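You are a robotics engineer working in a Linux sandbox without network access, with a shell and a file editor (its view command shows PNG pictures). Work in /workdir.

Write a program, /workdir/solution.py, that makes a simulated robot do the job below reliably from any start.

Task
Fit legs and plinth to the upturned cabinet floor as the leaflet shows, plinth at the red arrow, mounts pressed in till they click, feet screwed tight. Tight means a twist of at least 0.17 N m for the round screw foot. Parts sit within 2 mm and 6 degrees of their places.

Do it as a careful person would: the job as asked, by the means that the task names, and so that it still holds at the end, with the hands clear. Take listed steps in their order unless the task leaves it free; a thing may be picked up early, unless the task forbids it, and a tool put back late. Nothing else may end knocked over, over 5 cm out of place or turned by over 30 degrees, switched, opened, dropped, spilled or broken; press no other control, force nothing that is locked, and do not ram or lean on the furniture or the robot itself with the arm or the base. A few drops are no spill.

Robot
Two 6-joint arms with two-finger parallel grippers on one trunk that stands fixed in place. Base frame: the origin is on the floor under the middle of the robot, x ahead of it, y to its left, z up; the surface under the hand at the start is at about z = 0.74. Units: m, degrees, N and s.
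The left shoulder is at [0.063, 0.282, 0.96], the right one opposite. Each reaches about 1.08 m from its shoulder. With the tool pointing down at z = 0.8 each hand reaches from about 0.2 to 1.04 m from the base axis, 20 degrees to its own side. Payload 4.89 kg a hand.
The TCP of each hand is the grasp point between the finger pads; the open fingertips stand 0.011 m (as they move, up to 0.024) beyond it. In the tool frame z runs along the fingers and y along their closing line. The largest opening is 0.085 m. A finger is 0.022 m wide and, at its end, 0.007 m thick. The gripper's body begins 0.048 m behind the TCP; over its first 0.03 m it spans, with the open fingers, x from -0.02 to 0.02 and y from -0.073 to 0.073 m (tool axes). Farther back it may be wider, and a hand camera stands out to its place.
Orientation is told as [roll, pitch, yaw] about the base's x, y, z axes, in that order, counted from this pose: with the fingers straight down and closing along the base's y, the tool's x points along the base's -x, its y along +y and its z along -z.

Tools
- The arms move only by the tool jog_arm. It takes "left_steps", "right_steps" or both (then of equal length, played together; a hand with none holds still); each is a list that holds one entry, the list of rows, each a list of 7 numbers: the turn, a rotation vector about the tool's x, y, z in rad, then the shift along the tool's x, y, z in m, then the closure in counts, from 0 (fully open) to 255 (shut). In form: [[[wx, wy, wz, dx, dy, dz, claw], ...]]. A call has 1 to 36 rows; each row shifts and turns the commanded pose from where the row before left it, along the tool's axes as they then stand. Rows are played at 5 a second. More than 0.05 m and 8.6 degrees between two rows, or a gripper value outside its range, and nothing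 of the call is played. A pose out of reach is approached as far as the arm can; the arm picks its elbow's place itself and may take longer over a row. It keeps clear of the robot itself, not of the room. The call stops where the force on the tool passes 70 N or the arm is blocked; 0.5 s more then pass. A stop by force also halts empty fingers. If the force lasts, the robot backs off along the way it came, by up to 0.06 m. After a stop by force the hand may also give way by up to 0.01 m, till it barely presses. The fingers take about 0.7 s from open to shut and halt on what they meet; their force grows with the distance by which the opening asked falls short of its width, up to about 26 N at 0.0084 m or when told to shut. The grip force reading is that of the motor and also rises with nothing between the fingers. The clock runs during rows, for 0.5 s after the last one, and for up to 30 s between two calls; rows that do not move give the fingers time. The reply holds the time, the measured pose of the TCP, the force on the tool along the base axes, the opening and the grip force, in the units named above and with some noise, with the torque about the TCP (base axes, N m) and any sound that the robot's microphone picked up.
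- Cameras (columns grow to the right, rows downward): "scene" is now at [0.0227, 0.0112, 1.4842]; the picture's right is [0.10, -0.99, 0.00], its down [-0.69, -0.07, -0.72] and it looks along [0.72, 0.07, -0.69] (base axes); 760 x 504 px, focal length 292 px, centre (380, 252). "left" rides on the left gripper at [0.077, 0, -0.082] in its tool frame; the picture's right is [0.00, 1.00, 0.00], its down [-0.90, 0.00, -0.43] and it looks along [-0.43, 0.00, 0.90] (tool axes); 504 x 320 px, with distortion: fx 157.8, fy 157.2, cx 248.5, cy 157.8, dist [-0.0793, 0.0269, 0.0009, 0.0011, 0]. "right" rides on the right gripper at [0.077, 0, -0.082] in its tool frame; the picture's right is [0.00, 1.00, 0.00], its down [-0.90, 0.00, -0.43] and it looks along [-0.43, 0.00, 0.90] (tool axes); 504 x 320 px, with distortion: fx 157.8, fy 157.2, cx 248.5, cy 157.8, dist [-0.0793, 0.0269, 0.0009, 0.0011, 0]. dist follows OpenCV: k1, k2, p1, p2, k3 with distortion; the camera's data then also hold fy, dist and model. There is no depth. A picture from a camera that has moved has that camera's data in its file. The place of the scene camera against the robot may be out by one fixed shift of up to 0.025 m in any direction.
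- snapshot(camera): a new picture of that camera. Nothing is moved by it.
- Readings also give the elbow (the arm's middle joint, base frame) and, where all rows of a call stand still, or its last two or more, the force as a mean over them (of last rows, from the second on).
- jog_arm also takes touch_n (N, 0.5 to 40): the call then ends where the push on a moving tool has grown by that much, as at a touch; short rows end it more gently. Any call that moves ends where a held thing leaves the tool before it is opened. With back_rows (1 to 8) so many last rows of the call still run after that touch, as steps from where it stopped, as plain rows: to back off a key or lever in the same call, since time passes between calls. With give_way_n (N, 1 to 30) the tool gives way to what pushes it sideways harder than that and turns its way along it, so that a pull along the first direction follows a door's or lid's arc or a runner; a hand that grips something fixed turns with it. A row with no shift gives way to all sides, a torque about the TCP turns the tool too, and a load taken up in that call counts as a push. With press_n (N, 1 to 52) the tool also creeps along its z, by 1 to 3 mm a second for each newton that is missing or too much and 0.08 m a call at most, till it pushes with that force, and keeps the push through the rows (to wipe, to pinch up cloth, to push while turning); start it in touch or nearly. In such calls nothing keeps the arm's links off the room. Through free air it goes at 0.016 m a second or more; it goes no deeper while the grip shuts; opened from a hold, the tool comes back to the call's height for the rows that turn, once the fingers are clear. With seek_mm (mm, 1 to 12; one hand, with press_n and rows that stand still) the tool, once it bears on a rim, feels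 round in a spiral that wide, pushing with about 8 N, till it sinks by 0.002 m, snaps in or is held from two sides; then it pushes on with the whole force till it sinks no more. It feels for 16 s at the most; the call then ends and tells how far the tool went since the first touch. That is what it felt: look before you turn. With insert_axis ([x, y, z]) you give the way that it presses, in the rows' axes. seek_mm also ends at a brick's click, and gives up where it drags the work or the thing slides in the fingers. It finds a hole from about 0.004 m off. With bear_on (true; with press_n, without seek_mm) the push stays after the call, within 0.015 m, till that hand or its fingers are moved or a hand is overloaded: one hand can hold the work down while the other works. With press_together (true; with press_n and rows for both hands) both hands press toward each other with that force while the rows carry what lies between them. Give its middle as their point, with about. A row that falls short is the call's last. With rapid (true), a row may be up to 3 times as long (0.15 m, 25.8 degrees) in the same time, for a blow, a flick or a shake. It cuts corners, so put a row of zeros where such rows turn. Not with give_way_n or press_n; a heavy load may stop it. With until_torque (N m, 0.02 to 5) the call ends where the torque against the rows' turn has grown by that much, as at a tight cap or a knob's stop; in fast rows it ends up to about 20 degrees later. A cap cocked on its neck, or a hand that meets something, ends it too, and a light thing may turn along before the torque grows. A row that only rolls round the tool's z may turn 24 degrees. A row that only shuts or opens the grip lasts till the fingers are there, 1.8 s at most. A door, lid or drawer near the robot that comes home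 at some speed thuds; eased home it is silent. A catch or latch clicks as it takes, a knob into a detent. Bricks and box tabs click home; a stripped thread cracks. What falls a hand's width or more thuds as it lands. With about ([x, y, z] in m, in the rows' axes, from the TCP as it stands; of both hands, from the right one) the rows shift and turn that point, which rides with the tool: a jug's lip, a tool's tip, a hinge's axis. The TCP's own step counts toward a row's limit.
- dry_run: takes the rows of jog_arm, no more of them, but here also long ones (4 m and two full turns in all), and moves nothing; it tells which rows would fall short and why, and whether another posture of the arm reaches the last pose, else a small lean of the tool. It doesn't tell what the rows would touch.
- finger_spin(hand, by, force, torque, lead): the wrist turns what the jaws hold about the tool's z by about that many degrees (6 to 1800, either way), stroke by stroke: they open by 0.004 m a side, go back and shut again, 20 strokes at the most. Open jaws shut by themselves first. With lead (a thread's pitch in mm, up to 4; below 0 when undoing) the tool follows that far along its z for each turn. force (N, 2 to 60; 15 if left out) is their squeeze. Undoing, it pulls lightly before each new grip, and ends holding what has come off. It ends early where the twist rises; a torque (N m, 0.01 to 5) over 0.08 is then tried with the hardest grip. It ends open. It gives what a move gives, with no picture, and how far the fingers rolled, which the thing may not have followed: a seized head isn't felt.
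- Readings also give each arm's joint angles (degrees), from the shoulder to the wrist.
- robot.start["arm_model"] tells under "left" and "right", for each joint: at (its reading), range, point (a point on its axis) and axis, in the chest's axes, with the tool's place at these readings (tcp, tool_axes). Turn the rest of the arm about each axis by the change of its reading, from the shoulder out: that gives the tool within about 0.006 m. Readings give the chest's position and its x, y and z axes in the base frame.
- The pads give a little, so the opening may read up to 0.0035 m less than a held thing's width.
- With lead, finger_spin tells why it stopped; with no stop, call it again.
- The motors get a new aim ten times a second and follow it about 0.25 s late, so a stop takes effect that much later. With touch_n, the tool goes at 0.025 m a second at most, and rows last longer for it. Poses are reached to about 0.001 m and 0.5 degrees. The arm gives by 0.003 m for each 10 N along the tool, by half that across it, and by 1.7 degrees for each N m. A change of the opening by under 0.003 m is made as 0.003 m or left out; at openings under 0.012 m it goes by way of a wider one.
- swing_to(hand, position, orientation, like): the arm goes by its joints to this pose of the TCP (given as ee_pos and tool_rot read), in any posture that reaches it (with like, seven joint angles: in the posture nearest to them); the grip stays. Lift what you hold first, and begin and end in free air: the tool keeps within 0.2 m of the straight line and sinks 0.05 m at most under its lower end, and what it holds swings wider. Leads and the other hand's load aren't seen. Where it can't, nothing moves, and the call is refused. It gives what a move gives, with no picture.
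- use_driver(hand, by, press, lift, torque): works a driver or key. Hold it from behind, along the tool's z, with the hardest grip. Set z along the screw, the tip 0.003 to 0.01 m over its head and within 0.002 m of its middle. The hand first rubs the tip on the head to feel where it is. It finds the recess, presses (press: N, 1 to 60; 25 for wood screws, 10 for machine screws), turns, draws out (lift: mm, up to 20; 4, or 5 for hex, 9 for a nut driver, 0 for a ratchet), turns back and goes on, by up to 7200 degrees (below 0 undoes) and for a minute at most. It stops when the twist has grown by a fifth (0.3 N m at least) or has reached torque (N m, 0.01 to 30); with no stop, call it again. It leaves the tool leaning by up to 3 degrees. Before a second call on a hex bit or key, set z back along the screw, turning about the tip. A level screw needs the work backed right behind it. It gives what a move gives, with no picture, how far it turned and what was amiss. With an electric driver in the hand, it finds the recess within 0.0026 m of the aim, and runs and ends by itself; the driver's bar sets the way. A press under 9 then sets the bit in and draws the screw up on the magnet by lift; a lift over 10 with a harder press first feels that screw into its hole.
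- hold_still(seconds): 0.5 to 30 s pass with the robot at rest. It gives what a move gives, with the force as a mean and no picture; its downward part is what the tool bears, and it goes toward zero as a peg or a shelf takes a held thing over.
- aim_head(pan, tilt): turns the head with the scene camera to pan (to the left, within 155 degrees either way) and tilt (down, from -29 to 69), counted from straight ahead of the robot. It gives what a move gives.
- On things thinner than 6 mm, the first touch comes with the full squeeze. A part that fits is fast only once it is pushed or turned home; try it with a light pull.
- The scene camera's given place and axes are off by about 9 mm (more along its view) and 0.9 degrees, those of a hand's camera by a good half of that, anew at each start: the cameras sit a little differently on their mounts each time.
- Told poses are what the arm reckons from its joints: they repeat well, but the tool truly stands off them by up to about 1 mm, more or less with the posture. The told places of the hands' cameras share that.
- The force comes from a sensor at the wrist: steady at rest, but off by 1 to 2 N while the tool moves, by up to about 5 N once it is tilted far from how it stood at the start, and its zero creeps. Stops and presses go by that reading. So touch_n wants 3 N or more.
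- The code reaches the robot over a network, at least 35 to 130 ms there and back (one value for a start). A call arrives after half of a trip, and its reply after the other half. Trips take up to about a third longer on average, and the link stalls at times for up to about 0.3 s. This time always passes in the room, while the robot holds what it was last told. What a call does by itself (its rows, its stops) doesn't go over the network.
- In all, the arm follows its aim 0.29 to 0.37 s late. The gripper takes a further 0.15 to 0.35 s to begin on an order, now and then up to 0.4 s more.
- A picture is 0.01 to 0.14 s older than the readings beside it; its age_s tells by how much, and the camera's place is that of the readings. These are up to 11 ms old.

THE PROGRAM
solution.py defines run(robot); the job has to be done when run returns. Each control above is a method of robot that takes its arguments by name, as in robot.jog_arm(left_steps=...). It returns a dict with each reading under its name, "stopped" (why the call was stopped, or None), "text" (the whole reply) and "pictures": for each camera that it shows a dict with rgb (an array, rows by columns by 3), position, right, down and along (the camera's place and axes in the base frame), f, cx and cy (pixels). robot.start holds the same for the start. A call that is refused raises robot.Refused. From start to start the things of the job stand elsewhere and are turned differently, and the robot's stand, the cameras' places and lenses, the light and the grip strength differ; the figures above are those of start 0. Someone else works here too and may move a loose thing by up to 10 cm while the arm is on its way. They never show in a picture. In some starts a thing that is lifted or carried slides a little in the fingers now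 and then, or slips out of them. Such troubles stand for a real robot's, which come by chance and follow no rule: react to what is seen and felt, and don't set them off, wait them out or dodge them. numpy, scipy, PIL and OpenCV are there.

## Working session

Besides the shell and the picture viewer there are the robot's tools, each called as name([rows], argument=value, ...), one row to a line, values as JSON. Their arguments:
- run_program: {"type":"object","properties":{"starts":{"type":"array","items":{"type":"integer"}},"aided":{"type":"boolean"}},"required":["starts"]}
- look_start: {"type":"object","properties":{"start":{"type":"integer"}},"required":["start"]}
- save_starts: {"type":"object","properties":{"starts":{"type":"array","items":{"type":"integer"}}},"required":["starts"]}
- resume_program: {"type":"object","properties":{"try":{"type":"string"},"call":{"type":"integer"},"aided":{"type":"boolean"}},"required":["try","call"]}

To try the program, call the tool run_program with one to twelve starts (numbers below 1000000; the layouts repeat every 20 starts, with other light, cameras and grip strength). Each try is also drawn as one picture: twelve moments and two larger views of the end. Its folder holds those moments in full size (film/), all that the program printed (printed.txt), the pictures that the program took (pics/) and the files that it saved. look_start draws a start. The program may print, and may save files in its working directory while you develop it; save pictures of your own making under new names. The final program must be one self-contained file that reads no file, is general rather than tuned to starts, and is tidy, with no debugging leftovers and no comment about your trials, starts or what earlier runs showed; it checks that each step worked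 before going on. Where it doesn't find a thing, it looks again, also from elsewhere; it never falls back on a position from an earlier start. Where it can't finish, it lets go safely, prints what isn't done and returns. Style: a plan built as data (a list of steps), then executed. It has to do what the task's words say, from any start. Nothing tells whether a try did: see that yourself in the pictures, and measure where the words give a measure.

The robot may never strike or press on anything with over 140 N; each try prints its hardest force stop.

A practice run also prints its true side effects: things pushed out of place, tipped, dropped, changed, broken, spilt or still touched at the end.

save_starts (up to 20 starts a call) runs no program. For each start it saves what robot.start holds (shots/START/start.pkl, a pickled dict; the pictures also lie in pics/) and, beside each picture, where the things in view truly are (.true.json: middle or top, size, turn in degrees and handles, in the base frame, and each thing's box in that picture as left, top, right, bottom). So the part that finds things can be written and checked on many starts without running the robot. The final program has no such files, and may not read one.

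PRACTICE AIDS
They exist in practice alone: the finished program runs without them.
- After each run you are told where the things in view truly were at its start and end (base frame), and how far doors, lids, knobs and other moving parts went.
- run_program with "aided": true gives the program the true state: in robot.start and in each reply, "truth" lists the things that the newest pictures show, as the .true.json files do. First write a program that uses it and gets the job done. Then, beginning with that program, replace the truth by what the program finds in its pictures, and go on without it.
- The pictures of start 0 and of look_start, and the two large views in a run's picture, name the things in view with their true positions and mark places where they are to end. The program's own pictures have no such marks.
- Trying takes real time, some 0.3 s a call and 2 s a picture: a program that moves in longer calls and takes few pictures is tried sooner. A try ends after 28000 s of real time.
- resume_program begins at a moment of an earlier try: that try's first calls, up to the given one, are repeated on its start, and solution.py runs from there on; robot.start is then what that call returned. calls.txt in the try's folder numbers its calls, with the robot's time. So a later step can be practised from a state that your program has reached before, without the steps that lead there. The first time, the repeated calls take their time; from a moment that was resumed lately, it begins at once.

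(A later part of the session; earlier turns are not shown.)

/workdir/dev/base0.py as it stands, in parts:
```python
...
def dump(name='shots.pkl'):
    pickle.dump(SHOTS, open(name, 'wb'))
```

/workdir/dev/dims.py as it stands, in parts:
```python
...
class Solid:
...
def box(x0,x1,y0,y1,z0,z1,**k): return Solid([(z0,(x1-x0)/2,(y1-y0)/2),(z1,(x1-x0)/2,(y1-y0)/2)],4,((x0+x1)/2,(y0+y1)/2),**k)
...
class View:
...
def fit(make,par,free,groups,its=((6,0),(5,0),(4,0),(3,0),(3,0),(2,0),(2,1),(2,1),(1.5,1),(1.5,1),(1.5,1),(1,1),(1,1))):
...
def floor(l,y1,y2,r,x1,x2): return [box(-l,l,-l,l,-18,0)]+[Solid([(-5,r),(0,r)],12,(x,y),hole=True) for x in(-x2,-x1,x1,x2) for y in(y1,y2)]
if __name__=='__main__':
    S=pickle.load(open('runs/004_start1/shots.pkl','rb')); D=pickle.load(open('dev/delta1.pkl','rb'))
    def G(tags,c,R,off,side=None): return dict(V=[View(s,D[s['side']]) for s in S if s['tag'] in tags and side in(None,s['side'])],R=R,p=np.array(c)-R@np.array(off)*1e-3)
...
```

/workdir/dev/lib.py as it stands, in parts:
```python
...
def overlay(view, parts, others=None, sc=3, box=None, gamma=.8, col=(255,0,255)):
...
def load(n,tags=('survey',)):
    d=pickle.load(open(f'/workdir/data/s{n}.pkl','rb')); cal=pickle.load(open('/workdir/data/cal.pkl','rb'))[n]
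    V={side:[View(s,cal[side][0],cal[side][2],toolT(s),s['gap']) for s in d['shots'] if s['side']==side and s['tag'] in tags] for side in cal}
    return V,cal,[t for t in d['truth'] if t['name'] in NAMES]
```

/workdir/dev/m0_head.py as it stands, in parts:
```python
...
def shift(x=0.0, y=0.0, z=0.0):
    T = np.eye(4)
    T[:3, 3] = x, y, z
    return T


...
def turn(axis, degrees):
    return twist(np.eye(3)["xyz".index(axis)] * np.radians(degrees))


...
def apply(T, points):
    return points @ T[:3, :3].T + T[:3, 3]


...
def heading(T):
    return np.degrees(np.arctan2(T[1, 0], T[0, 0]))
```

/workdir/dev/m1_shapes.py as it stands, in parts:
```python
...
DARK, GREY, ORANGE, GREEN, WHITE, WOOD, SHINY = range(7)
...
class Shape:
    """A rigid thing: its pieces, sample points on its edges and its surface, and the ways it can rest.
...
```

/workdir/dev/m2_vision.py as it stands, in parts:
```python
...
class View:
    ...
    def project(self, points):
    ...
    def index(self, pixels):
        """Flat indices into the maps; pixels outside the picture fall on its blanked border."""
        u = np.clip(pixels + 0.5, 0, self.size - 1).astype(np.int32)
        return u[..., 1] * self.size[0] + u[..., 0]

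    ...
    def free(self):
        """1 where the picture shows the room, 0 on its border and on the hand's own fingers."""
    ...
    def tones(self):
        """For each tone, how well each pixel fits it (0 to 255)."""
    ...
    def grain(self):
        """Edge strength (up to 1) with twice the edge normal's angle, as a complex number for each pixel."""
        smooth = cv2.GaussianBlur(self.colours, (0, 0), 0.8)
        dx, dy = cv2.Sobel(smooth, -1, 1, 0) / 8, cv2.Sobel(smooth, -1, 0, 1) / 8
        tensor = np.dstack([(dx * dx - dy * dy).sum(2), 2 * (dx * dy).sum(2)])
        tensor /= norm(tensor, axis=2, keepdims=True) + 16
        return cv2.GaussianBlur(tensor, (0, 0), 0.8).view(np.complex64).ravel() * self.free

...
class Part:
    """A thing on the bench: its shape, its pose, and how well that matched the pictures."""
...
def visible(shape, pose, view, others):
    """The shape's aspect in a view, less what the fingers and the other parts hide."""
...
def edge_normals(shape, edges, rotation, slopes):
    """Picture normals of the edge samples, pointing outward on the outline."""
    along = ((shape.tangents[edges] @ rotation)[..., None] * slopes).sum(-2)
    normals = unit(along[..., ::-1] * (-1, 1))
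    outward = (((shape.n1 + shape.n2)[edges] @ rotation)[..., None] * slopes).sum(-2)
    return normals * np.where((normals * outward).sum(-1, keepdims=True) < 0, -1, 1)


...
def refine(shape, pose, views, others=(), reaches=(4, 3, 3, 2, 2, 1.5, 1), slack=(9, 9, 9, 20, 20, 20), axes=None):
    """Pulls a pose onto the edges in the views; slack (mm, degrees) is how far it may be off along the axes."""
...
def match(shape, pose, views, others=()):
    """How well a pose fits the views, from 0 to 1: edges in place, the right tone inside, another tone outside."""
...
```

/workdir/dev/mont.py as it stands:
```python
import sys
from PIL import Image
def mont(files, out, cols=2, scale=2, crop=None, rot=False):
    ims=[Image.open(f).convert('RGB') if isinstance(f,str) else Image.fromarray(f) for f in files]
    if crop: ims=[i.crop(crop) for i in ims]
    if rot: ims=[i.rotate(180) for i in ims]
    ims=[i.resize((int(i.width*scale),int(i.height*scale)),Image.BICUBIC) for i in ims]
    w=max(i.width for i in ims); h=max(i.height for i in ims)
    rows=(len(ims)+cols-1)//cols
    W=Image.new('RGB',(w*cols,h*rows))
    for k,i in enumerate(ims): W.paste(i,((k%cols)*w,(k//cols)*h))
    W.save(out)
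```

View /workdir/pics/a.png

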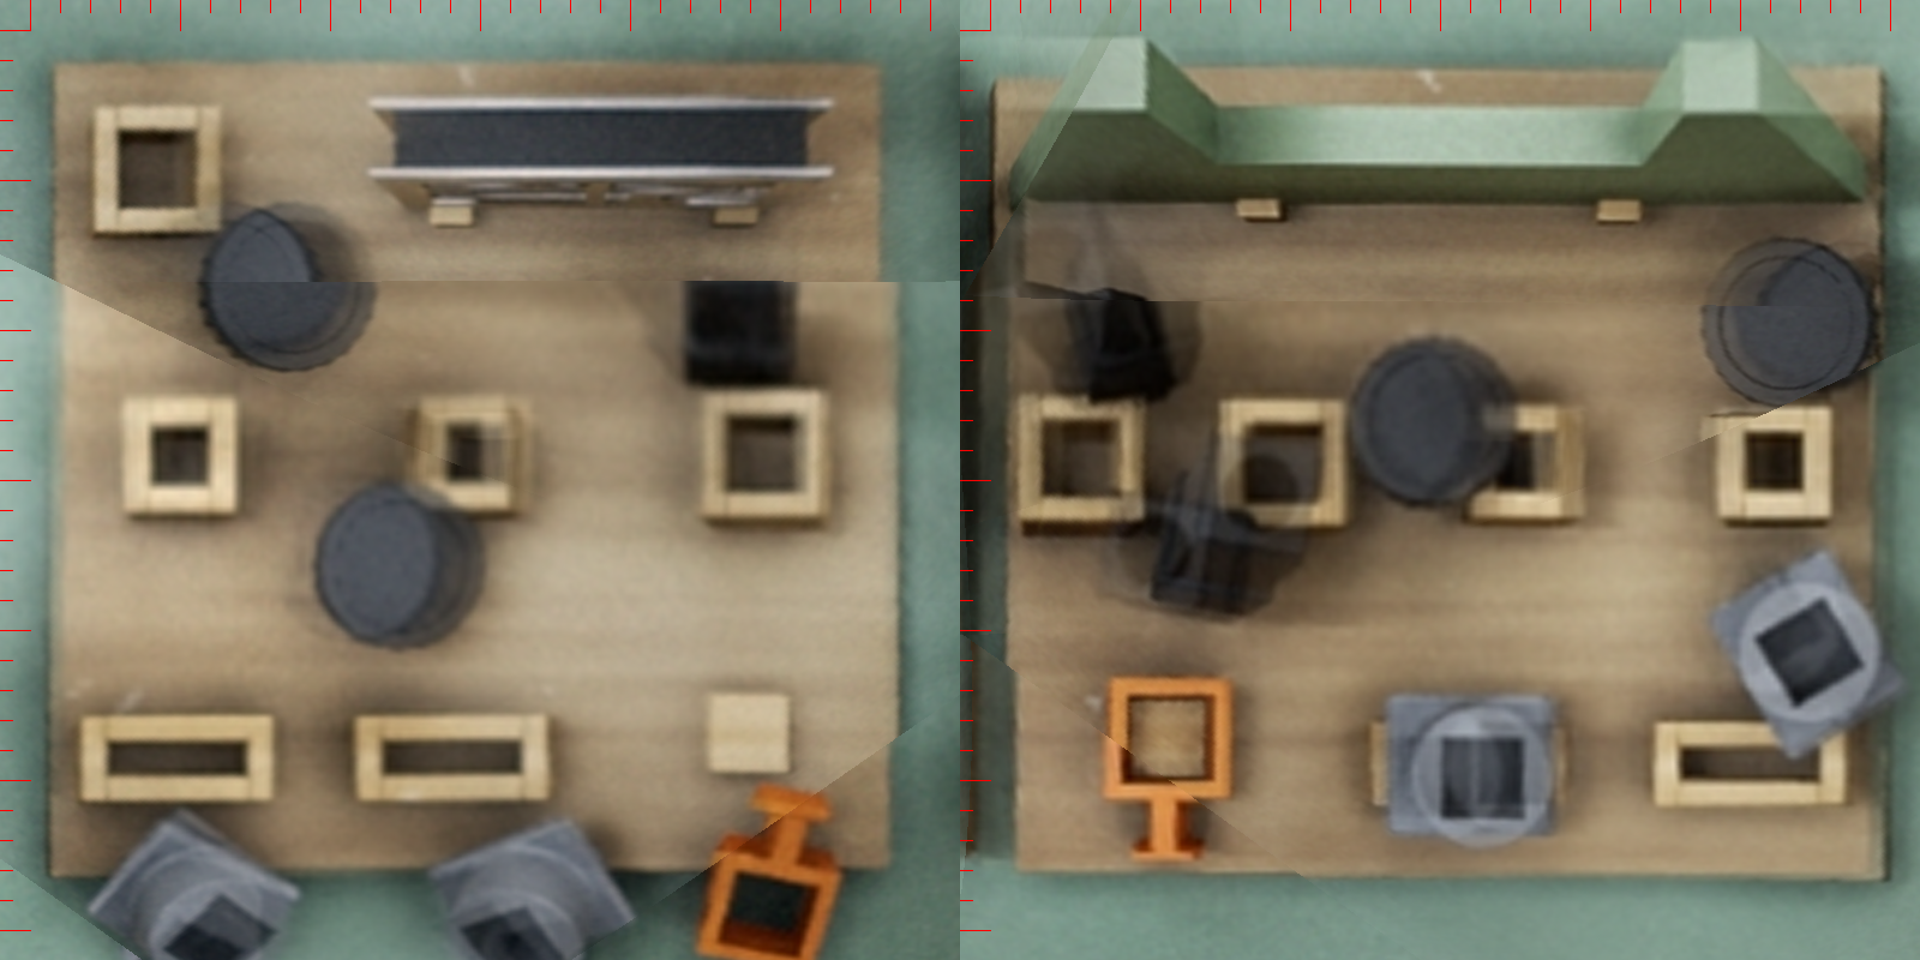

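```bash
cd /workdir && sed -n 80,100p dev/dims.py | cut -c1-220
cat > dev/t_tray.py <<'EOF'
src=open('/workdir/dev/dims.py').read()
exec(src[:src.index("if __name__")] if "if __name__" in src else src[:src.index("S=pickle")])
cal=pickle.load(open('data/cal.pkl','rb'))[112]; d=pickle.load(open('data/s112.pkl','rb'))
def nest(x,y,a,b,h,w=8): return [Solid([(0,a,b),(h,a,b)],4,(x,y),tone=1),Solid([(h-1,a-w,b-w),(h,a-w,b-w)],4,(x,y),hole=True)]
def left(**p):
    s=[box(-p['bx'],p['bx'],-p['by'],p['by'],-9,0)]
    s+=nest(p['lx'],p['ly'],p['la'],p['la'],p['lh'])+nest(p['mx'],p['l2y'],p['la'],p['la'],p['lh'])
    s+=nest(p['mx'],p['f1y'],p['fa'],p['fa'],p['fh'],9)+nest(p['mx'],p['f2y'],p['fa'],p['fa'],p['fh'],9)
    s+=nest(p['nx'],p['n1y'],p['na'],p['nb'],p['nh'])+nest(p['nx'],p['n2y'],p['na'],p['nb'],p['nh'])
    s+=[Solid([(0,p['ca']),(p['ch'],p['ca'])],4,(p['cx'],p['cy']),tone=1)]
    s+=[Solid([(0,3,7),(p['ph'],3,7)],4,(p['px'],p[k]),tone=1) for k in('p1y','p2y')]
    return s
PL=dict(bx=135,by=139,lx=103,ly=106,la=21,lh=14,mx=8,l2y=-96,f1y=98,f2y=3,fa=19,fh=14,nx=-92,n1y=99,n2y=7,na=14,nb=32,nh=10,ca=13,ch=8,cx=-84,cy=-91,px=89,p1y=7,p2y=-87,ph=10)
PR=dict(bx=135,by=146,lx=6,ly=121,la=21,lh=14,mx=6,l2y=54,f1y=-26,f2y=-109,fa=19,fh=14,nx=-94,n1y=-8,n2y=-101,na=14,nb=32,nh=10,ca=13,ch=8,cx=-86,cy=92,px=90,p1y=62,p2y=-58,ph=10)
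for side,P,c in (('left',PL,(0.871,0.292,.749)),('right',PR,(0.872,-0.337,.749))):
    V=[View(s,cal[side][0]) for s in d['shots'] if s['side']==side and s['tag']=='survey']
    g=dict(R=np.eye(3),p=np.array(c),V=V)
    r=fit(left,P,list(P),[g],its=((4,0),(4,0),(3,0),(3,1),(3,1),(3,1),(2,1),(2,1),(2,1),(1.5,1),(1.5,1),(1,1)))
    print(g['p'],Rot.from_matrix(g['R']).as_euler('xyz',degrees=True))
EOF
python dev/t_tray.py
```

```text
        for _ in range(5):
            w=W/(1+((r+J@x)/(rng*.3))**2); x=-np.linalg.solve(J.T@(J*w[:,None])+.3*np.eye(len(x)),J.T@(w*r))
        for a,f in enumerate(fr): par[f]+=x[a]
        for gi,g in enumerate(groups):
            y=x[len(fr)+6*gi:][:6]; g['p']=g['p']+y[:3]*1e-3; g['R']=Rot.from_rotvec(y[3:]*1e-2).as_matrix()@g['R']
    print({k:round(float(v),2) for k,v in par.items()},'res',np.sqrt((w*r*r).sum()/w.sum()).round(2))
    for g in groups: print('  ',np.round(g['p']*1e3,1),np.round(Rot.from_matrix(g['R']).as_euler('xyz',degrees=True),1))
    return Model(make(**par))
def draw(m,R,p,v,w=110,h=None,sc=4,gamma=.7):
    h=h or w
    k=m.visible(R.T@(v.p-p)); u=v.proj(m.P[k]@R.T+p); c=np.round((u.max(0)+u.min(0))/2-[w/2,h/2])
    im=cv2.warpAffine(v.s['rgb'],np.array([[sc,0,-c[0]*sc],[0,sc,-c[1]*sc]],float),(w*sc,h*sc),flags=cv2.INTER_CUBIC)
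    im=(255*(im/255.)**gamma).astype(np.uint8)
    for q in (u-c)*sc: cv2.circle(im,(int(round(q[0])),int(round(q[1]))),1,(255,0,255),-1)
    return im[::-1,::-1].copy()
def mount(lx,ly,t,r,h,s,pr,pl,px): return [box(-lx,lx,-ly,ly,0,t),Solid([(t-1,r),(h,r)],32),Solid([(5,s),(h,s)],hole=True)]+[Solid([(-pl,pr-1),(-pl+1.5,pr),(1,pr)],12,(x,0)) for x in(-px,px)]
def leg(s,sl,c,ch,b,h,r,e1,e2,l1,l2): return [Solid([(-sl,s-e1),(-sl+l1,s),(1,s)]),box(-c,c,-c,c,0,ch),Solid([(ch-1,b),(h-l2,b),(h,b-e2)]),Solid([(30,r),(h,r)],24,hole=True)]
def catch(o,i,h,nw,n0,n1,hw,y0,y1,h0,h1): return [box(-o,o,i,o,0,h),box(-o,o,-o,-i,0,h),box(i,o,-i,i,0,h),box(-o,-i,-i,i,0,h),box(-nw,nw,-y0-.5,-o+.5,n0,n1),box(-hw,hw,-y1,-y0,h0,h1)]
def foot(r,t,sr,sl): return [Solid([(0,r),(t,r)],32),Solid([(-sl,sr),(1,sr)],16)]
def plinth(l,t,h,nw,nh,bx,bw,sw,b0,b1,b2,bt): return [box(-l,l,-t,t,0,nh),box(-l,-nw,-t,t,nh,h),box(nw,l,-t,t,nh,h)]+[b for x in(-bx,bx) for b in(box(x-bw,x-sw,t,t+bt,b0,b2,tone=1),box(x+sw,x+bw,t,t+bt,b0,b2,tone=1),box(
def vent(l,cl,t,ct,h,lo): return [box(-cl,cl,-ct,ct,0,h,tone=1),box(-l,l,ct,t,-lo,h),box(-l,l,-t,-ct,-lo,h)]
{'bx': 137.48, 'by': 139.41, 'lx': 96.13, 'ly': 108.07, 'la': 20.28, 'lh': 19.19, 'mx': 0.01, 'l2y': -96.2, 'f1y': 97.84, 'f2y': 3.82, 'fa': 18.02, 'fh': 22.95, 'nx': -98.05, 'n1y': 99.83, 'n2y': 7.8, 'na': 13.86, 'nb': 31.72, 'nh': 10.73, 'ca': 12.97, 'ch': 4.63, 'cx': -90.12, 'cy': -89.89, 'px': 82.86, 'p1y': 8.22, 'p2y': -87.14, 'ph': 8.71} res 0.24
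   [873.3 291.2 750.2] [0.  0.1 0. ]
[0.87327286 0.29122427 0.75016325] [0.02801806 0.06091317 0.036465  ]
{'bx': 137.48, 'by': 144.75, 'lx': -0.13, 'ly': 120.1, 'la': 20.31, 'lh': 19.33, 'mx': 0.38, 'l2y': 52.25, 'f1y': -25.69, 'f2y': -111.95, 'fa': 18.15, 'fh': 23.37, 'nx': -97.99, 'n1y': -9.72, 'n2y': -103.93, 'na': 13.8, 'nb': 31.8, 'nh': 11.6, 'ca': 12.74, 'ch': 5.39, 'cx': -89.71, 'cy': 90.25, 'px': 86.32, 'p1y': 60.53, 'p2y': -59.88, 'ph': 11.04} res 0.28
   [ 874.4 -335.3  749.9] [ 0.  -0.1 -0.3]
[ 0.87441753 -0.33525514  0.74994927] [ 0.01609721 -0.12245988 -0.28490873]
```

```bash
cd /workdir && cat >> dev/m1_shapes.py <<'EOF'


def tray(half_y, legs, feet, mounts, pad, pins):
    """A tray with the nests that its parts come in; its origin is the middle of its upper face."""
    solids = [box(WOOD, (-137.5, 137.5), (-half_y, half_y), (-9, 0)), Solid(WOOD, [(0, 13), (5, 13)], at=pad)]
    solids += [Solid(WOOD, [(0, 3, 7), (10, 3, 7)], at=at) for at in pins]
    for spots, (x, y), height in ((legs, (20.3, 20.3), 19.3), (feet, (18, 18), 23), (mounts, (14, 32), 11.3)):
        for at in spots:
            solids += [Solid(WOOD, [(0, x, y), (height, x, y)], at=at),
                       Solid(DARK, [(height - 1, x - 8, y - 8), (height, x - 8, y - 8)], at=at, hole=True)]
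    return Shape("tray", solids, pitch=5 * MM)


TRAYS = [tray(139.5, [(96, 108), (0, -96)], [(0, 98), (0, 4)], [(-98, 100), (-98, 8)], (-90, -90),
              itertools.product((83, 113), (8, -87))),
         tray(145, [(0, 120), (0, 52)], [(0, -26), (0, -112)], [(-98, -10), (-98, -104)], (-90, 90),
              itertools.product((86, 110), (60, -60)))]

# The leaflet's origin is the middle of its lower edge; it leans back toward +x.
LEAFLET = Shape("leaflet", [box(WHITE, (0, 2), (-210, 210), (0, 290), pose=turn("y", 20))], pitch=8 * MM)
EOF
cat > dev/t1.py <<'EOF'
exec(open('/workdir/dev/lib.py').read())
V,cal,T=load(101,('survey','cal'))
d=pickle.load(open('data/s101.pkl','rb'))
sv=View(d['scene'])
P=Part(LEAFLET,shift(.885,.08,.74))
vs=V['left'][1:5]+V['right'][1:5]+[V['left'][6],V['right'][6],V['left'][10]]
mont([overlay(v,[P],sc=1.3) for v in vs]+[overlay(sv,[P],sc=2.5,box=(250,90,260,160))],'pics/a.png',3,1)
EOF
python dev/t1.py
```

```text
(no output)
```

View /workdir/pics/a.png

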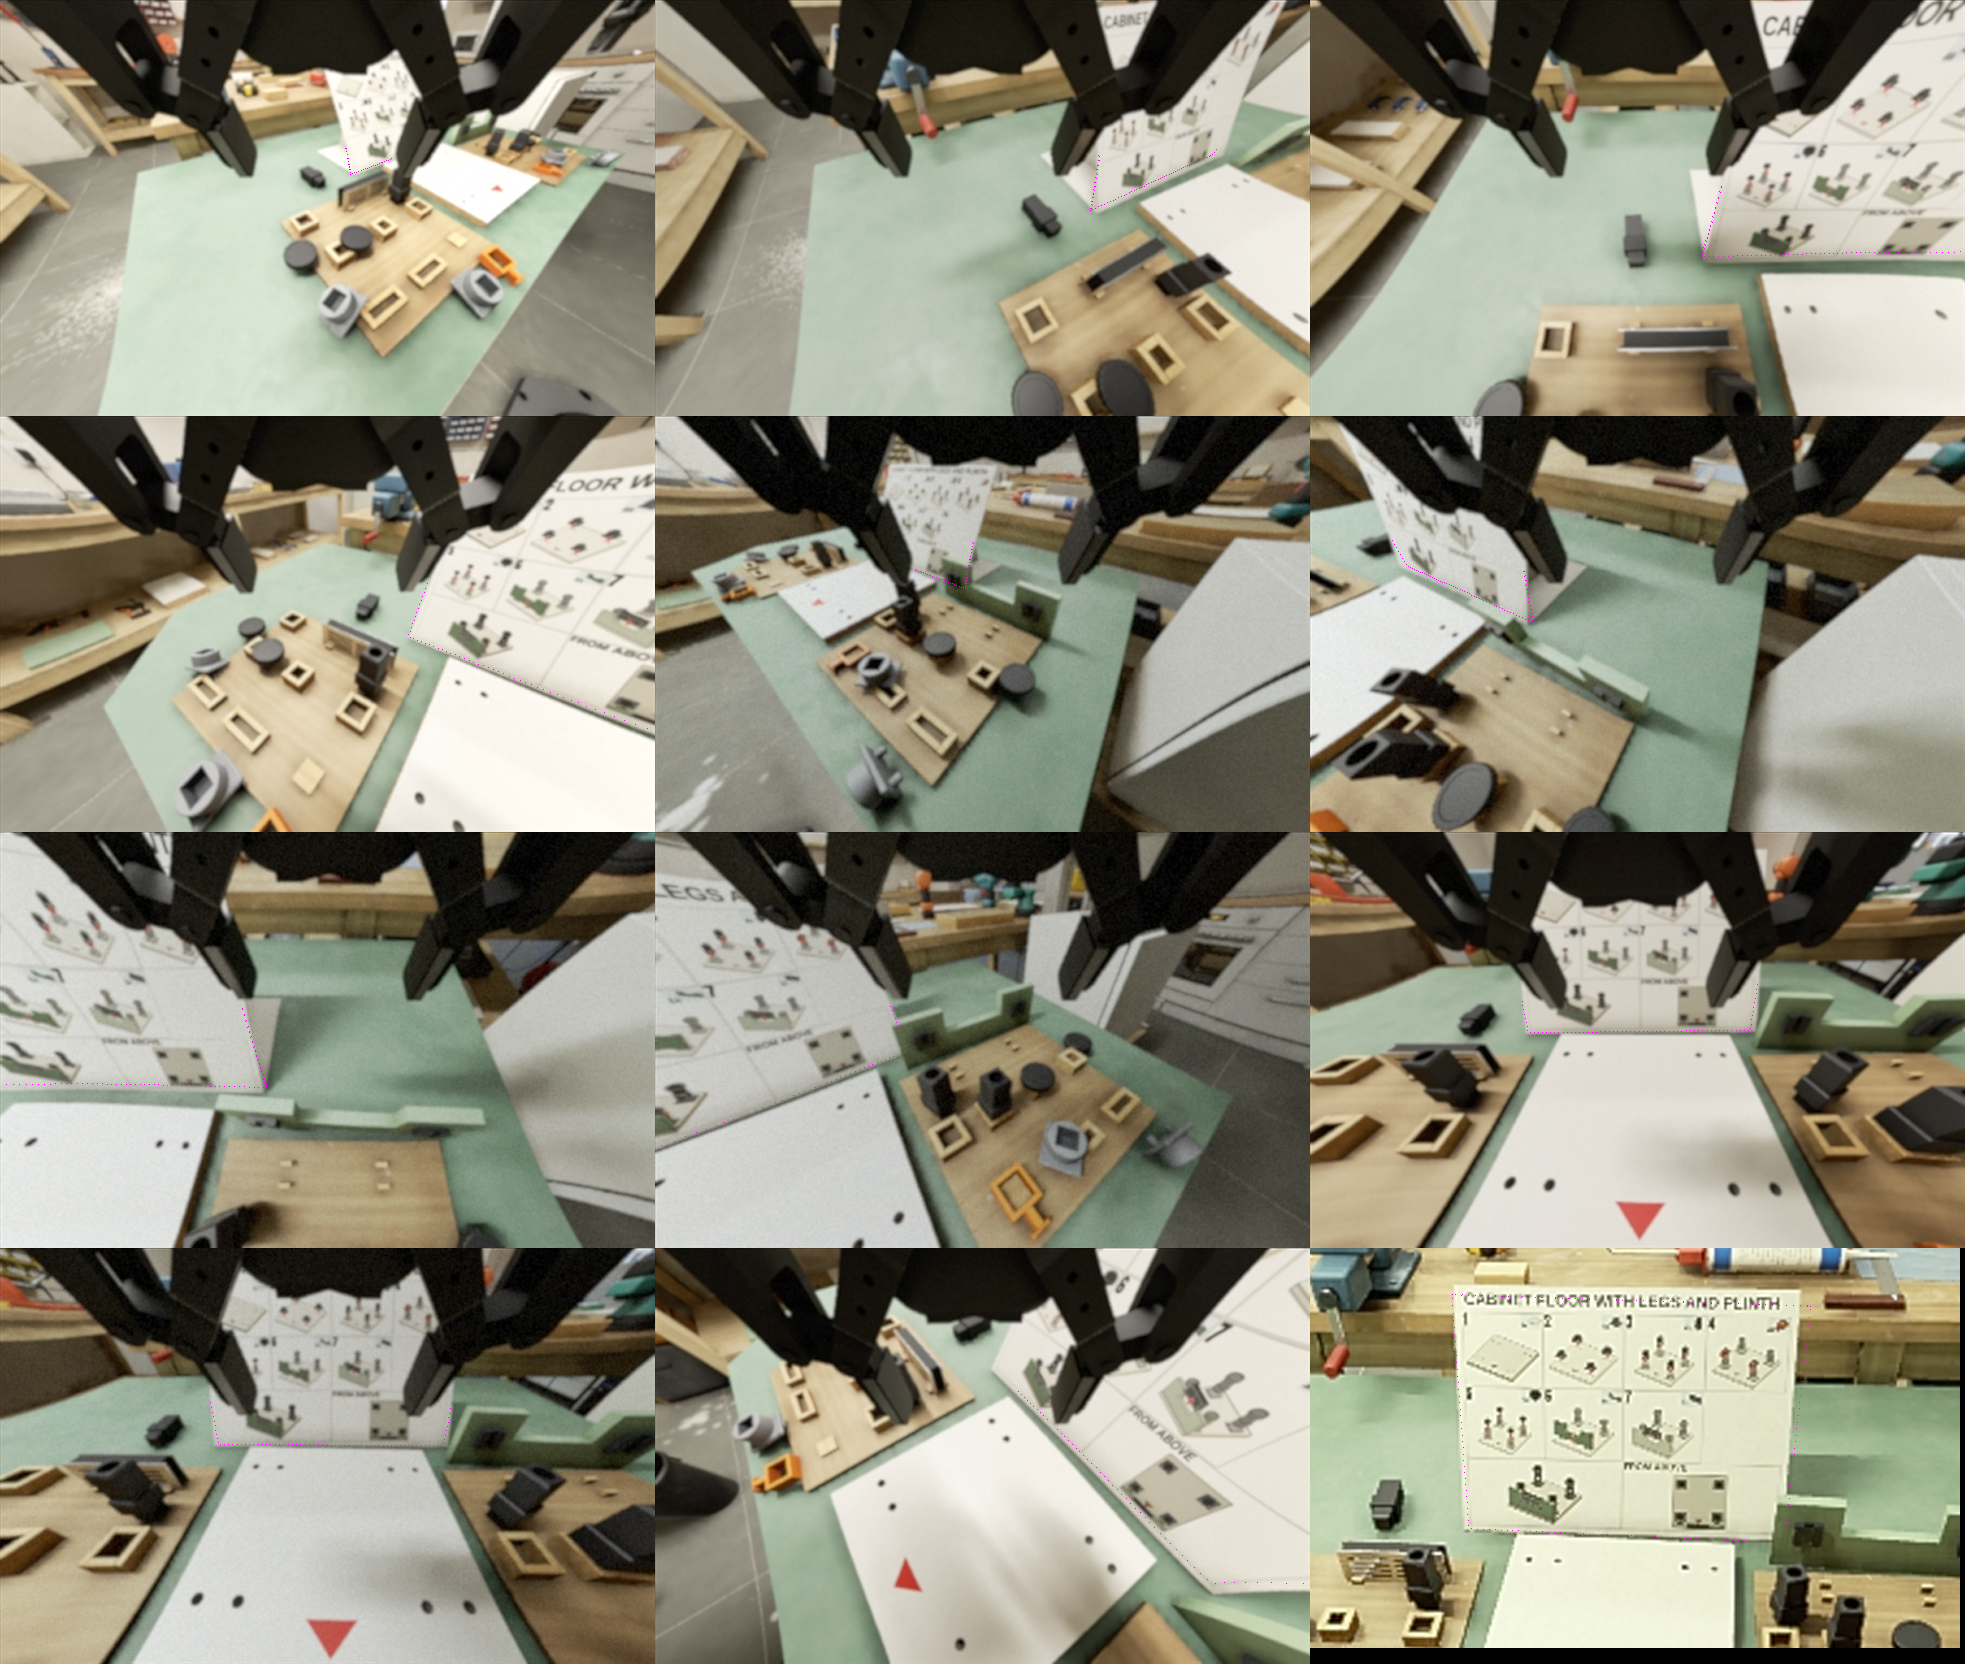

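```bash
cd /workdir && cat >> dev/m3_find.py <<'EOF'
def find_board(shape, views, pose, reach):
    """Finds a tray or the leaflet within reach of a pose, by its tone lying just inside its rim and not outside."""
    board = shape.solids[0]
    rim = np.array([p for p in itertools.product(*[np.linspace(-1, 1, 9 if h > 0.05 else 1) for h in board.half])
                    if np.abs(p).max() == 1])
    for step, turn_step, count in ((reach / 7, 3, 7), (reach / 20, 1, 3), (reach / 50, 0.4, 3)):
        probes = apply(board.frame, np.array([rim * (board.half - step), rim * (board.half + step)]))
        steps = np.arange(-count, count + 1)
        moves = np.array(list(itertools.product(steps * step, steps * step, [0])))
        poses = [pose @ turn("z", yaw) for yaw in steps * turn_step]
        points = np.array([apply(p, probes) for p in poses])[:, None] + moves[:, None, None]
        scores = 0
        for view in views:
            index = view.index(view.project(points.astype(np.float32)))
            tone = view.tones[shape.tone][index].astype(np.float32)
            scores += ((tone[:, :, 0] - tone[:, :, 1]) * view.free[index].all(2)).mean(2)
        best = np.unravel_index(scores.argmax(), scores.shape)
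        pose = shift(*moves[best[1]]) @ poses[best[0]]
    pose = refine(shape, pose, views, (), (3, 2, 2, 1.5), (4, 4, 1, 0.2, 0.2, 1.5))
    return Part(shape, pose, match(shape, pose, views))


EOF
cat > dev/t1.py <<'EOF'
exec(open('/workdir/dev/lib.py').read())
out={}
for n in range(100,120):
    V,cal,T=load(n,('survey','cal')); F=cal['left'][1]; t0=time.time()
    A=V['left']+V['right']
    L=find_board(LEAFLET,[v for v in A if v.picture['tag']=='survey'],shift(F[0,3]+.22,F[1,3],TABLE_Z),.12)
    msg='L %.2f %s'%(L.score,np.round([(L.pose[0,3]-F[0,3])*1e3,(L.pose[1,3]-F[1,3])*1e3,heading(L.pose)]))
    out[n]={'leaflet':L.pose}
    for side,s in (('left',1),('right',-1)):
        R=[find_board(S,V[side][:6],shift(F[0,3],F[1,3]+s*.31,.749),.09) for S in TRAYS]
        b=max(R,key=lambda p:p.score); out[n][side]=b.pose
        msg+=' | %s %s %.1f'%(np.round([r.score for r in R],2),np.round((b.pose[:3,3]-F[:3,3])*1e3),heading(b.pose))
    print(n,msg,'%.1f'%(time.time()-t0))
pickle.dump(out,open('data/boards.pkl','wb'))
EOF
python dev/t1.py
```

```text
100 L 0.54 [213.  38.   6.] | [0.42 0.19] [  9. 309. -11.] -0.1 | [0.22 0.48] [  11. -322.  -11.] -0.8 2.3
101 L 0.21 [168. -18.   0.] | [0.47 0.18] [-32. 313. -11.] -0.2 | [0.19 0.48] [ -38. -311.  -10.] -0.4 2.3
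102 L 0.34 [226. 104.   5.] | [0.54 0.23] [ 28. 303. -11.] -0.1 | [0.22 0.37] [  17. -330.  -11.] -3.2 2.3
103 L 0.55 [202.  36.  -2.] | [0.44 0.24] [-12. 317. -11.] 5.1 | [0.21 0.48] [ -12. -305.  -11.] -1.4 2.4
104 L 0.37 [177.  37.  -2.] | [0.55 0.25] [-22. 315. -11.] -0.1 | [0.22 0.43] [ -33. -316.   -9.] -0.3 2.4
105 L 0.36 [187. -45.  -3.] | [0.57 0.24] [ -9. 312. -11.] -0.1 | [0.18 0.38] [ -13. -315.  -10.] 0.5 2.3
106 L 0.40 [185.  -4.  -4.] | [0.48 0.23] [-10. 310. -10.] -0.2 | [0.19 0.34] [ -36. -314.   -8.] 2.8 2.4
107 L 0.45 [184. -70.  -2.] | [0.59 0.23] [-10. 310. -11.] -0.0 | [0.19 0.4 ] [ -10. -312.  -10.] -3.6 2.4
108 L 0.33 [179. -22.  -4.] | [0.55 0.26] [-13. 326. -11.] -0.1 | [0.2  0.37] [ -20. -305.  -12.] -0.3 2.5
109 L 0.44 [190. -16.   4.] | [0.6  0.28] [-11. 319. -11.] 0.1 | [0.18 0.36] [ -39. -311.  -10.] 3.2 2.5
110 L 0.31 [186.  35.  -3.] | [0.43 0.18] [-15. 311. -11.] 1.4 | [0.16 0.14] [  -3. -324.  -12.] 2.7 2.3
111 L 0.42 [239. -51.  -2.] | [0.5  0.15] [ 35. 304. -11.] -0.1 | [0.2  0.39] [  20. -322.   -9.] 4.9 2.3
112 L 0.43 [192.  59.  -1.] | [0.51 0.22] [ -7. 323. -11.] 0.0 | [0.1  0.15] [ -41. -303.  -11.] -0.4 2.3
113 L 0.35 [181.  30.  -1.] | [0.61 0.28] [-15. 314. -11.] 0.2 | [0.17 0.32] [  -6. -315.  -10.] -2.1 2.3
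114 L 0.38 [207. -59.   7.] | [0.41 0.24] [ 14. 311. -11.] -0.7 | [0.2  0.39] [  24. -324.  -10.] 1.9 2.3
115 L 0.19 [202. -41.   9.] | [0.51 0.26] [-10. 311. -11.] 0.6 | [0.18 0.36] [   5. -324.  -11.] -3.1 2.3
116 L 0.50 [187.  -9.  -1.] | [0.55 0.26] [-10. 310. -11.] -0.0 | [0.2 0.4] [ -40. -318.  -10.] -3.2 2.2
117 L 0.40 [208. -12.   6.] | [0.42 0.21] [  7. 319. -12.] -0.6 | [0.2  0.34] [  -1. -318.  -12.] -2.4 2.3
118 L 0.34 [212. -38.   4.] | [0.43 0.21] [  5. 311. -11.] -0.2 | [0.19 0.38] [  19. -316.  -10.] -0.6 2.1
119 L 0.28 [201.  -9.  -4.] | [0.56 0.24] [ -6. 314. -11.] -0.2 | [0.18 0.41] [  -4. -313.  -11.] -0.2 2.0
```

```bash
cd /workdir && python - <<'EOF'
s=open('dev/m3_find.py').read()
a=s.index('def find_board')
s=s[:a]+'''def slide(shape, pose, views, reach, yaws):
    """The pose within reach on the same level, and turned by one of the yaws, whose edges fit the views best."""
    steps = np.arange(-reach, reach + MM, 3 * MM)
    moves = np.array(list(itertools.product(steps, steps, [0])))
    middle = apply(pose, shape.middle)
    poses = [shift(*middle) @ turn("z", yaw) @ shift(*-middle) @ pose for yaw in yaws]
    scores = np.zeros((len(poses), len(moves)))
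    for view in views:
        edges = visible(shape, pose, view, ())[0]
        edges = edges[::len(edges) // 120 + 1]
        for score, turned in zip(scores, poses):
            pixels, slopes = view.slopes(apply(turned, shape.points[edges]))
            phases = (edge_normals(shape, edges, turned[:3, :3].T, slopes) @ (1, -1j)) ** 2
            score += (phases @ view.grain[view.index(pixels[:, None] + moves @ slopes)]).real
    best = np.unravel_index(scores.argmax(), scores.shape)
    return shift(*moves[best[1]]) @ poses[best[0]]


def find_board(shape, views, pose, reach):
    """Finds a tray or the leaflet within reach of a pose, by its tone lying just inside its rim and not outside."""
    board, step = shape.solids[0], reach / 8
    rim = np.array([p for p in itertools.product(*[np.linspace(-1, 1, 9) if h > 0.05 else [0] for h in board.half])
                    if np.abs(p).max() == 1])
    probes = apply(board.frame, np.array([rim * (board.half - step), rim * (board.half + step)]))
    moves = np.array(list(itertools.product(np.arange(-8, 9) * step, np.arange(-8, 9) * step, [0])))
    poses = [pose @ turn("z", yaw) for yaw in range(-18, 19, 3)]
    points = np.array([apply(p, probes) for p in poses])[:, None] + moves[:, None, None]
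    scores = 0
    for view in views:
        index = view.index(view.project(points))
        tone = view.tones[shape.tone][index].astype(np.float32)
        scores += ((tone[:, :, 0] - tone[:, :, 1]) * view.free[index].all(2)).mean(2)
    best = np.unravel_index(scores.argmax(), scores.shape)
    pose = slide(shape, shift(*moves[best[1]]) @ poses[best[0]], views, 0.045 if shape.tone == WOOD else 0.012,
                 np.linspace(-4, 4, 7))
    pose = refine(shape, pose, views, (), (3, 2, 2, 1.5), (4, 4, 1, 0.2, 0.2, 1.5))
    return Part(shape, pose, match(shape, pose, views))


'''
open('dev/m3_find.py','w').write(s)
EOF
python dev/t1.py
```

```text
100 L 0.54 [213.  38.   6.] | [0.42 0.2 ] [  9. 309. -11.] -0.1 | [0.21 0.48] [  11. -322.  -11.] -0.8 1.8
101 L 0.27 [168.   4.  -0.] | [0.47 0.17] [-32. 313. -11.] -0.2 | [0.2  0.48] [ -38. -311.  -10.] -0.4 1.8
102 L 0.52 [229.  77.   5.] | [0.54 0.23] [ 28. 303. -11.] -0.1 | [0.18 0.37] [  17. -330.  -11.] -3.2 1.7
103 L 0.55 [202.  36.  -2.] | [0.44 0.23] [-12. 317. -11.] 5.2 | [0.21 0.49] [ -12. -305.  -11.] -1.4 1.8
104 L 0.53 [177.  12.  -2.] | [0.55 0.27] [-22. 315. -11.] -0.1 | [0.18 0.43] [ -33. -316.   -9.] -0.3 1.8
105 L 0.49 [184. -50.  -2.] | [0.57 0.23] [ -9. 312. -11.] -0.1 | [0.18 0.38] [ -13. -315.  -10.] 0.5 1.8
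106 L 0.40 [185.  -4.  -4.] | [0.48 0.26] [-10. 310. -10.] -0.2 | [0.19 0.34] [ -36. -314.   -8.] 2.8 1.9
107 L 0.45 [184. -70.  -2.] | [0.59 0.19] [-10. 310. -11.] -0.0 | [0.19 0.4 ] [ -10. -312.  -10.] -3.6 1.9
108 L 0.45 [180.  -0.  -4.] | [0.55 0.28] [-13. 326. -11.] -0.1 | [0.2  0.37] [ -20. -305.  -12.] -0.3 1.8
109 L 0.44 [190. -16.   4.] | [0.6  0.31] [-11. 319. -11.] 0.1 | [0.15 0.36] [ -39. -311.  -10.] 3.2 1.7
110 L 0.41 [184.   9.  -3.] | [0.43 0.19] [-15. 311. -11.] 1.4 | [0.16 0.36] [  -4. -318.  -10.] 2.8 1.6
111 L 0.45 [239. -46.  -2.] | [0.5  0.22] [ 35. 304. -11.] -0.1 | [0.18 0.39] [  20. -322.   -9.] 4.9 1.6
112 L 0.43 [193.  59.  -1.] | [0.51 0.24] [ -7. 323. -11.] 0.0 | [0.13 0.37] [  -6. -303.  -11.] -0.3 1.7
113 L 0.35 [181.  30.  -1.] | [0.61 0.29] [-15. 314. -11.] 0.2 | [0.17 0.32] [  -6. -315.  -10.] -2.1 1.7
114 L 0.38 [207. -58.   7.] | [0.41 0.24] [ 14. 311. -11.] -0.7 | [0.17 0.39] [  24. -324.  -10.] 1.9 1.8
115 L 0.39 [195. -18.   5.] | [0.5  0.26] [-10. 311. -11.] 0.6 | [0.17 0.35] [   5. -324.  -11.] -3.2 1.7
116 L 0.50 [187.  -9.  -1.] | [0.55 0.24] [-10. 310. -11.] -0.0 | [0.2 0.4] [ -40. -318.  -10.] -3.2 1.8
117 L 0.36 [207.  -7.   6.] | [0.42 0.24] [  7. 319. -12.] -0.6 | [0.2  0.34] [  -1. -318.  -12.] -2.3 1.8
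118 L 0.34 [212. -38.   4.] | [0.43 0.21] [  5. 311. -11.] -0.2 | [0.18 0.38] [  19. -316.  -10.] -0.6 1.7
119 L 0.40 [199. -26.  -4.] | [0.56 0.28] [ -6. 314. -11.] -0.2 | [0.15 0.4 ] [  -4. -313.  -11.] -0.2 1.7
```

```bash
cd /workdir && sed -i 's/views, 0.045 if shape.tone == WOOD else 0.012,/views, 0.042,/' dev/m3_find.py && python - <<'EOF'
s=open('/workdir/dev/m3_find.py').read()
s=s.replace('''views, 0.042,
                 np.linspace(-4, 4, 7))''','''views, 0.042, np.linspace(-4, 4, 7))''')
open('/workdir/dev/m3_find.py','w').write(s)
EOF
python dev/t1.py | cut -c1-30; ls runs/004_start1 runs/004_start1/film; python -c "
import pickle
d=pickle.load(open('data/s101.pkl','rb'))
print(d['start']['arm_model'])"
```

```text
100 L 0.54 [213.  38.   6.] | 
101 L 0.27 [168.   2.  -0.] | 
102 L 0.52 [229.  77.   5.] | 
103 L 0.55 [202.  36.  -2.] | 
104 L 0.53 [177.  12.  -2.] | 
105 L 0.49 [184. -50.  -2.] | 
106 L 0.40 [185.  -4.  -4.] | 
107 L 0.45 [184. -70.  -2.] | 
108 L 0.45 [180.  -0.  -4.] | 
109 L 0.45 [190. -16.   4.] | 
110 L 0.41 [184.   9.  -3.] | 
111 L 0.45 [239. -46.  -2.] | 
112 L 0.43 [193.  59.  -1.] | 
113 L 0.35 [181.  30.  -1.] | 
114 L 0.38 [207. -58.   7.] | 
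115 L 0.39 [195. -18.   5.] | 
116 L 0.50 [187.  -9.  -1.] | 
117 L 0.36 [207.  -7.   6.] | 
118 L 0.34 [212. -38.   4.] | 
119 L 0.40 [199. -26.  -4.] | 
runs/004_start1:
calls.txt
film
film.png
pics
printed.txt
shots.pkl
solution.py

runs/004_start1/film:
00_0s.png
01_19s.png
02_36s.png
03_61s.png
04_80s.png
05_99s.png
06_120s.png
07_143s.png
08_172s.png
09_216s.png
10_257s.png
11_294s.png
{'left': {'at': [2.95, 11.89, 0.0, 91.88, 103.8, 89.99, 2.95], 'range': [[-170.0, 170.0], [-95.0, 112.0], [0.0, 0.0], [2.0, 164.0], [-66.0, 273.0], [-170.0, 170.0], [-175.0, 175.0]], 'point': [[0.06, 0.42, 0.0], [0.0529, 0.2822, 0.0], [0.0529, 0.2822, 0.0], [0.1471, 0.4085, 0.4159], [0.5273, 0.3889, 0.3225], [0.5208, 0.2621, 0.3225], [0.6207, 0.257, 0.2225]], 'axis': [[0.0, 0.0, -1.0], [0.0514, 0.9987, 0.0], [0.0, 0.0, 0.0], [0.0514, 0.9987, 0.0], [-0.0514, -0.9987, 0.0], [0.9987, -0.0514, 0.0003], [-0.0003, 0.0002, 1.0]], 'slides': [False, False, False, False, False, False, False], 'tcp': [0.6208, 0.2569, 0.0805], 'tool_axes': [[-1.0, -0.0001, -0.0003], [-0.0001, 1.0, -0.0002], [0.0003, -0.0002, -1.0]]}, 'right': {'at': [8.44, 18.26, 0.0, 88.66, 106.93, 90.0, 8.46], 'range': [[-170.0, 170.0], [-95.0, 112.0], [0.0, 0.0], [2.0, 164.0], [-66.0, 273.0], [-170.0, 170.0], [-175.0, 175.0]], 'point': [[0.06, -0.42, 0.0], [0.0397, -0.2835, 0.0], [0.0397, -0.2835, 0.0], [0.1907, -0.3935, 0.4036], [0.5616, -0.3385, 0.2895], [0.543, -0.2128, 0.2895], [0.6419, -0.1981, 0.1896]], 'axis': [[0.0, 0.0, 1.0], [-0.1468, 0.9892, 0.0], [0.0, 0.0, 0.0], [-0.1468, 0.9892, 0.0], [0.1468, -0.9892, 0.0], [-0.9892, -0.1468, -0.0003], [0.0002, 0.0001, -1.0]], 'slides': [False, False, False, False, False, False, False], 'tcp': [0.642, -0.1981, 0.0475], 'tool_axes': [[-1.0, 0.0003, -0.0002], [0.0003, 1.0, 0.0001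], [0.0002, 0.0001, -1.0]]}}
```

View /workdir/runs/004_start1/film.png

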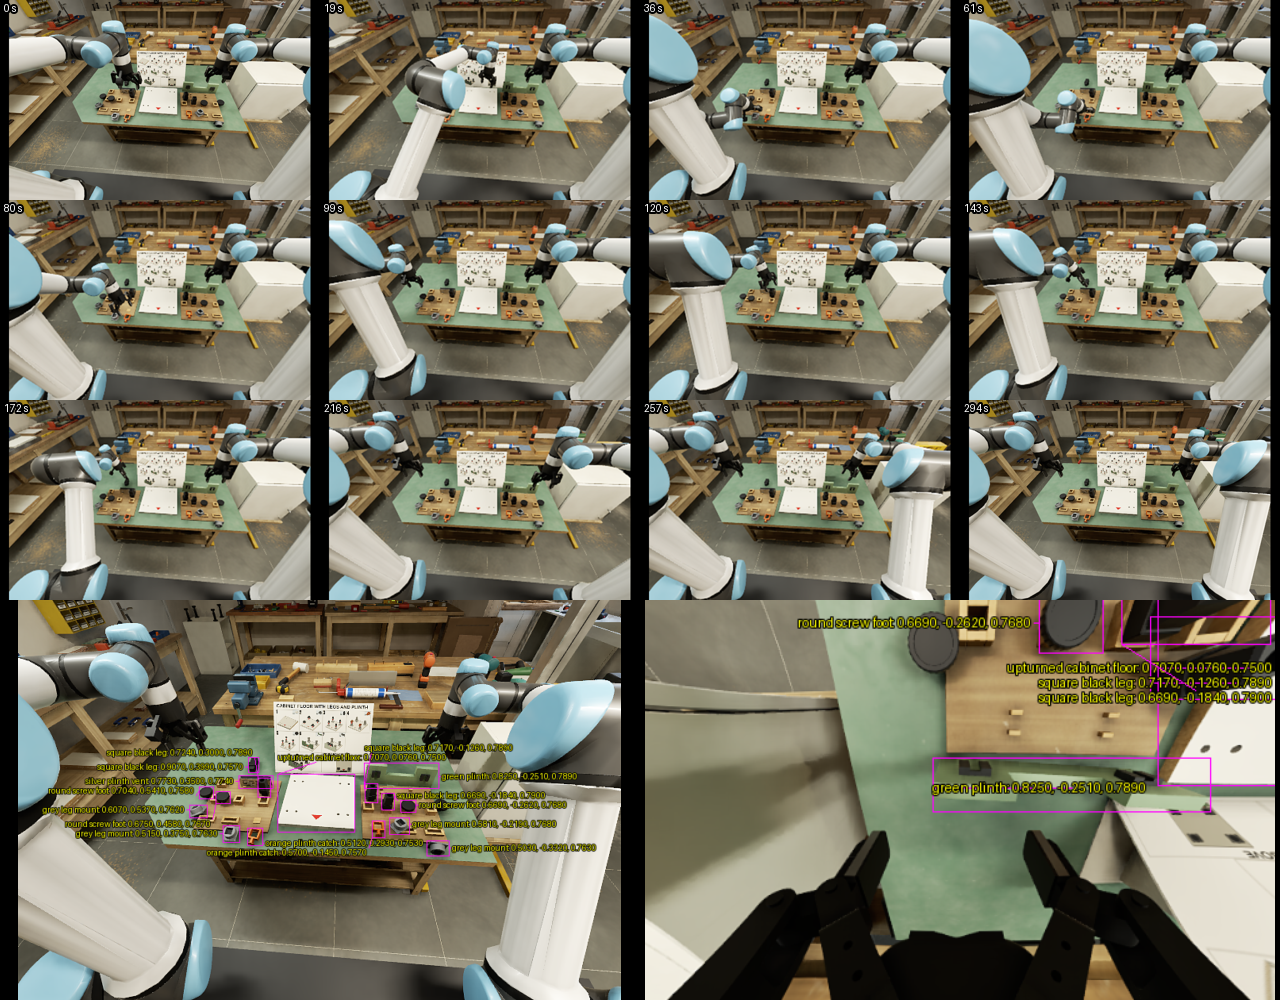

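```bash
cd /workdir && cat > dev/t1.py <<'EOF'
exec(open('/workdir/dev/lib.py').read())
ims=[]
for n in (101,112,114):
    V,cal,T=load(n,('survey',)); F=cal['left'][1]
    d=pickle.load(open(f'data/s{n}.pkl','rb'))
    for v in (V['right'][1],V['right'][2],View(d['scene'])):
        im=v.picture['rgb'].copy()
        for z,col in ((.74,(255,0,0)),(.84,(0,0,255)),(.94,(255,0,255))):
            for y in (-.6,):
                P=np.array([[x,F[1,3]+y,z] for x in np.arange(0,.6,.02)+F[0,3]-.2])
                for q in v.project(P): cv2.circle(im,tuple(int(round(a)) for a in q),1,col,-1)
        ims.append(im[::-1,::-1].copy() if v.tool is not None else im[60:380,256:])
mont(ims,'pics/a.png',3,1.3)
EOF
python dev/t1.py
```

```text
(no output)
```

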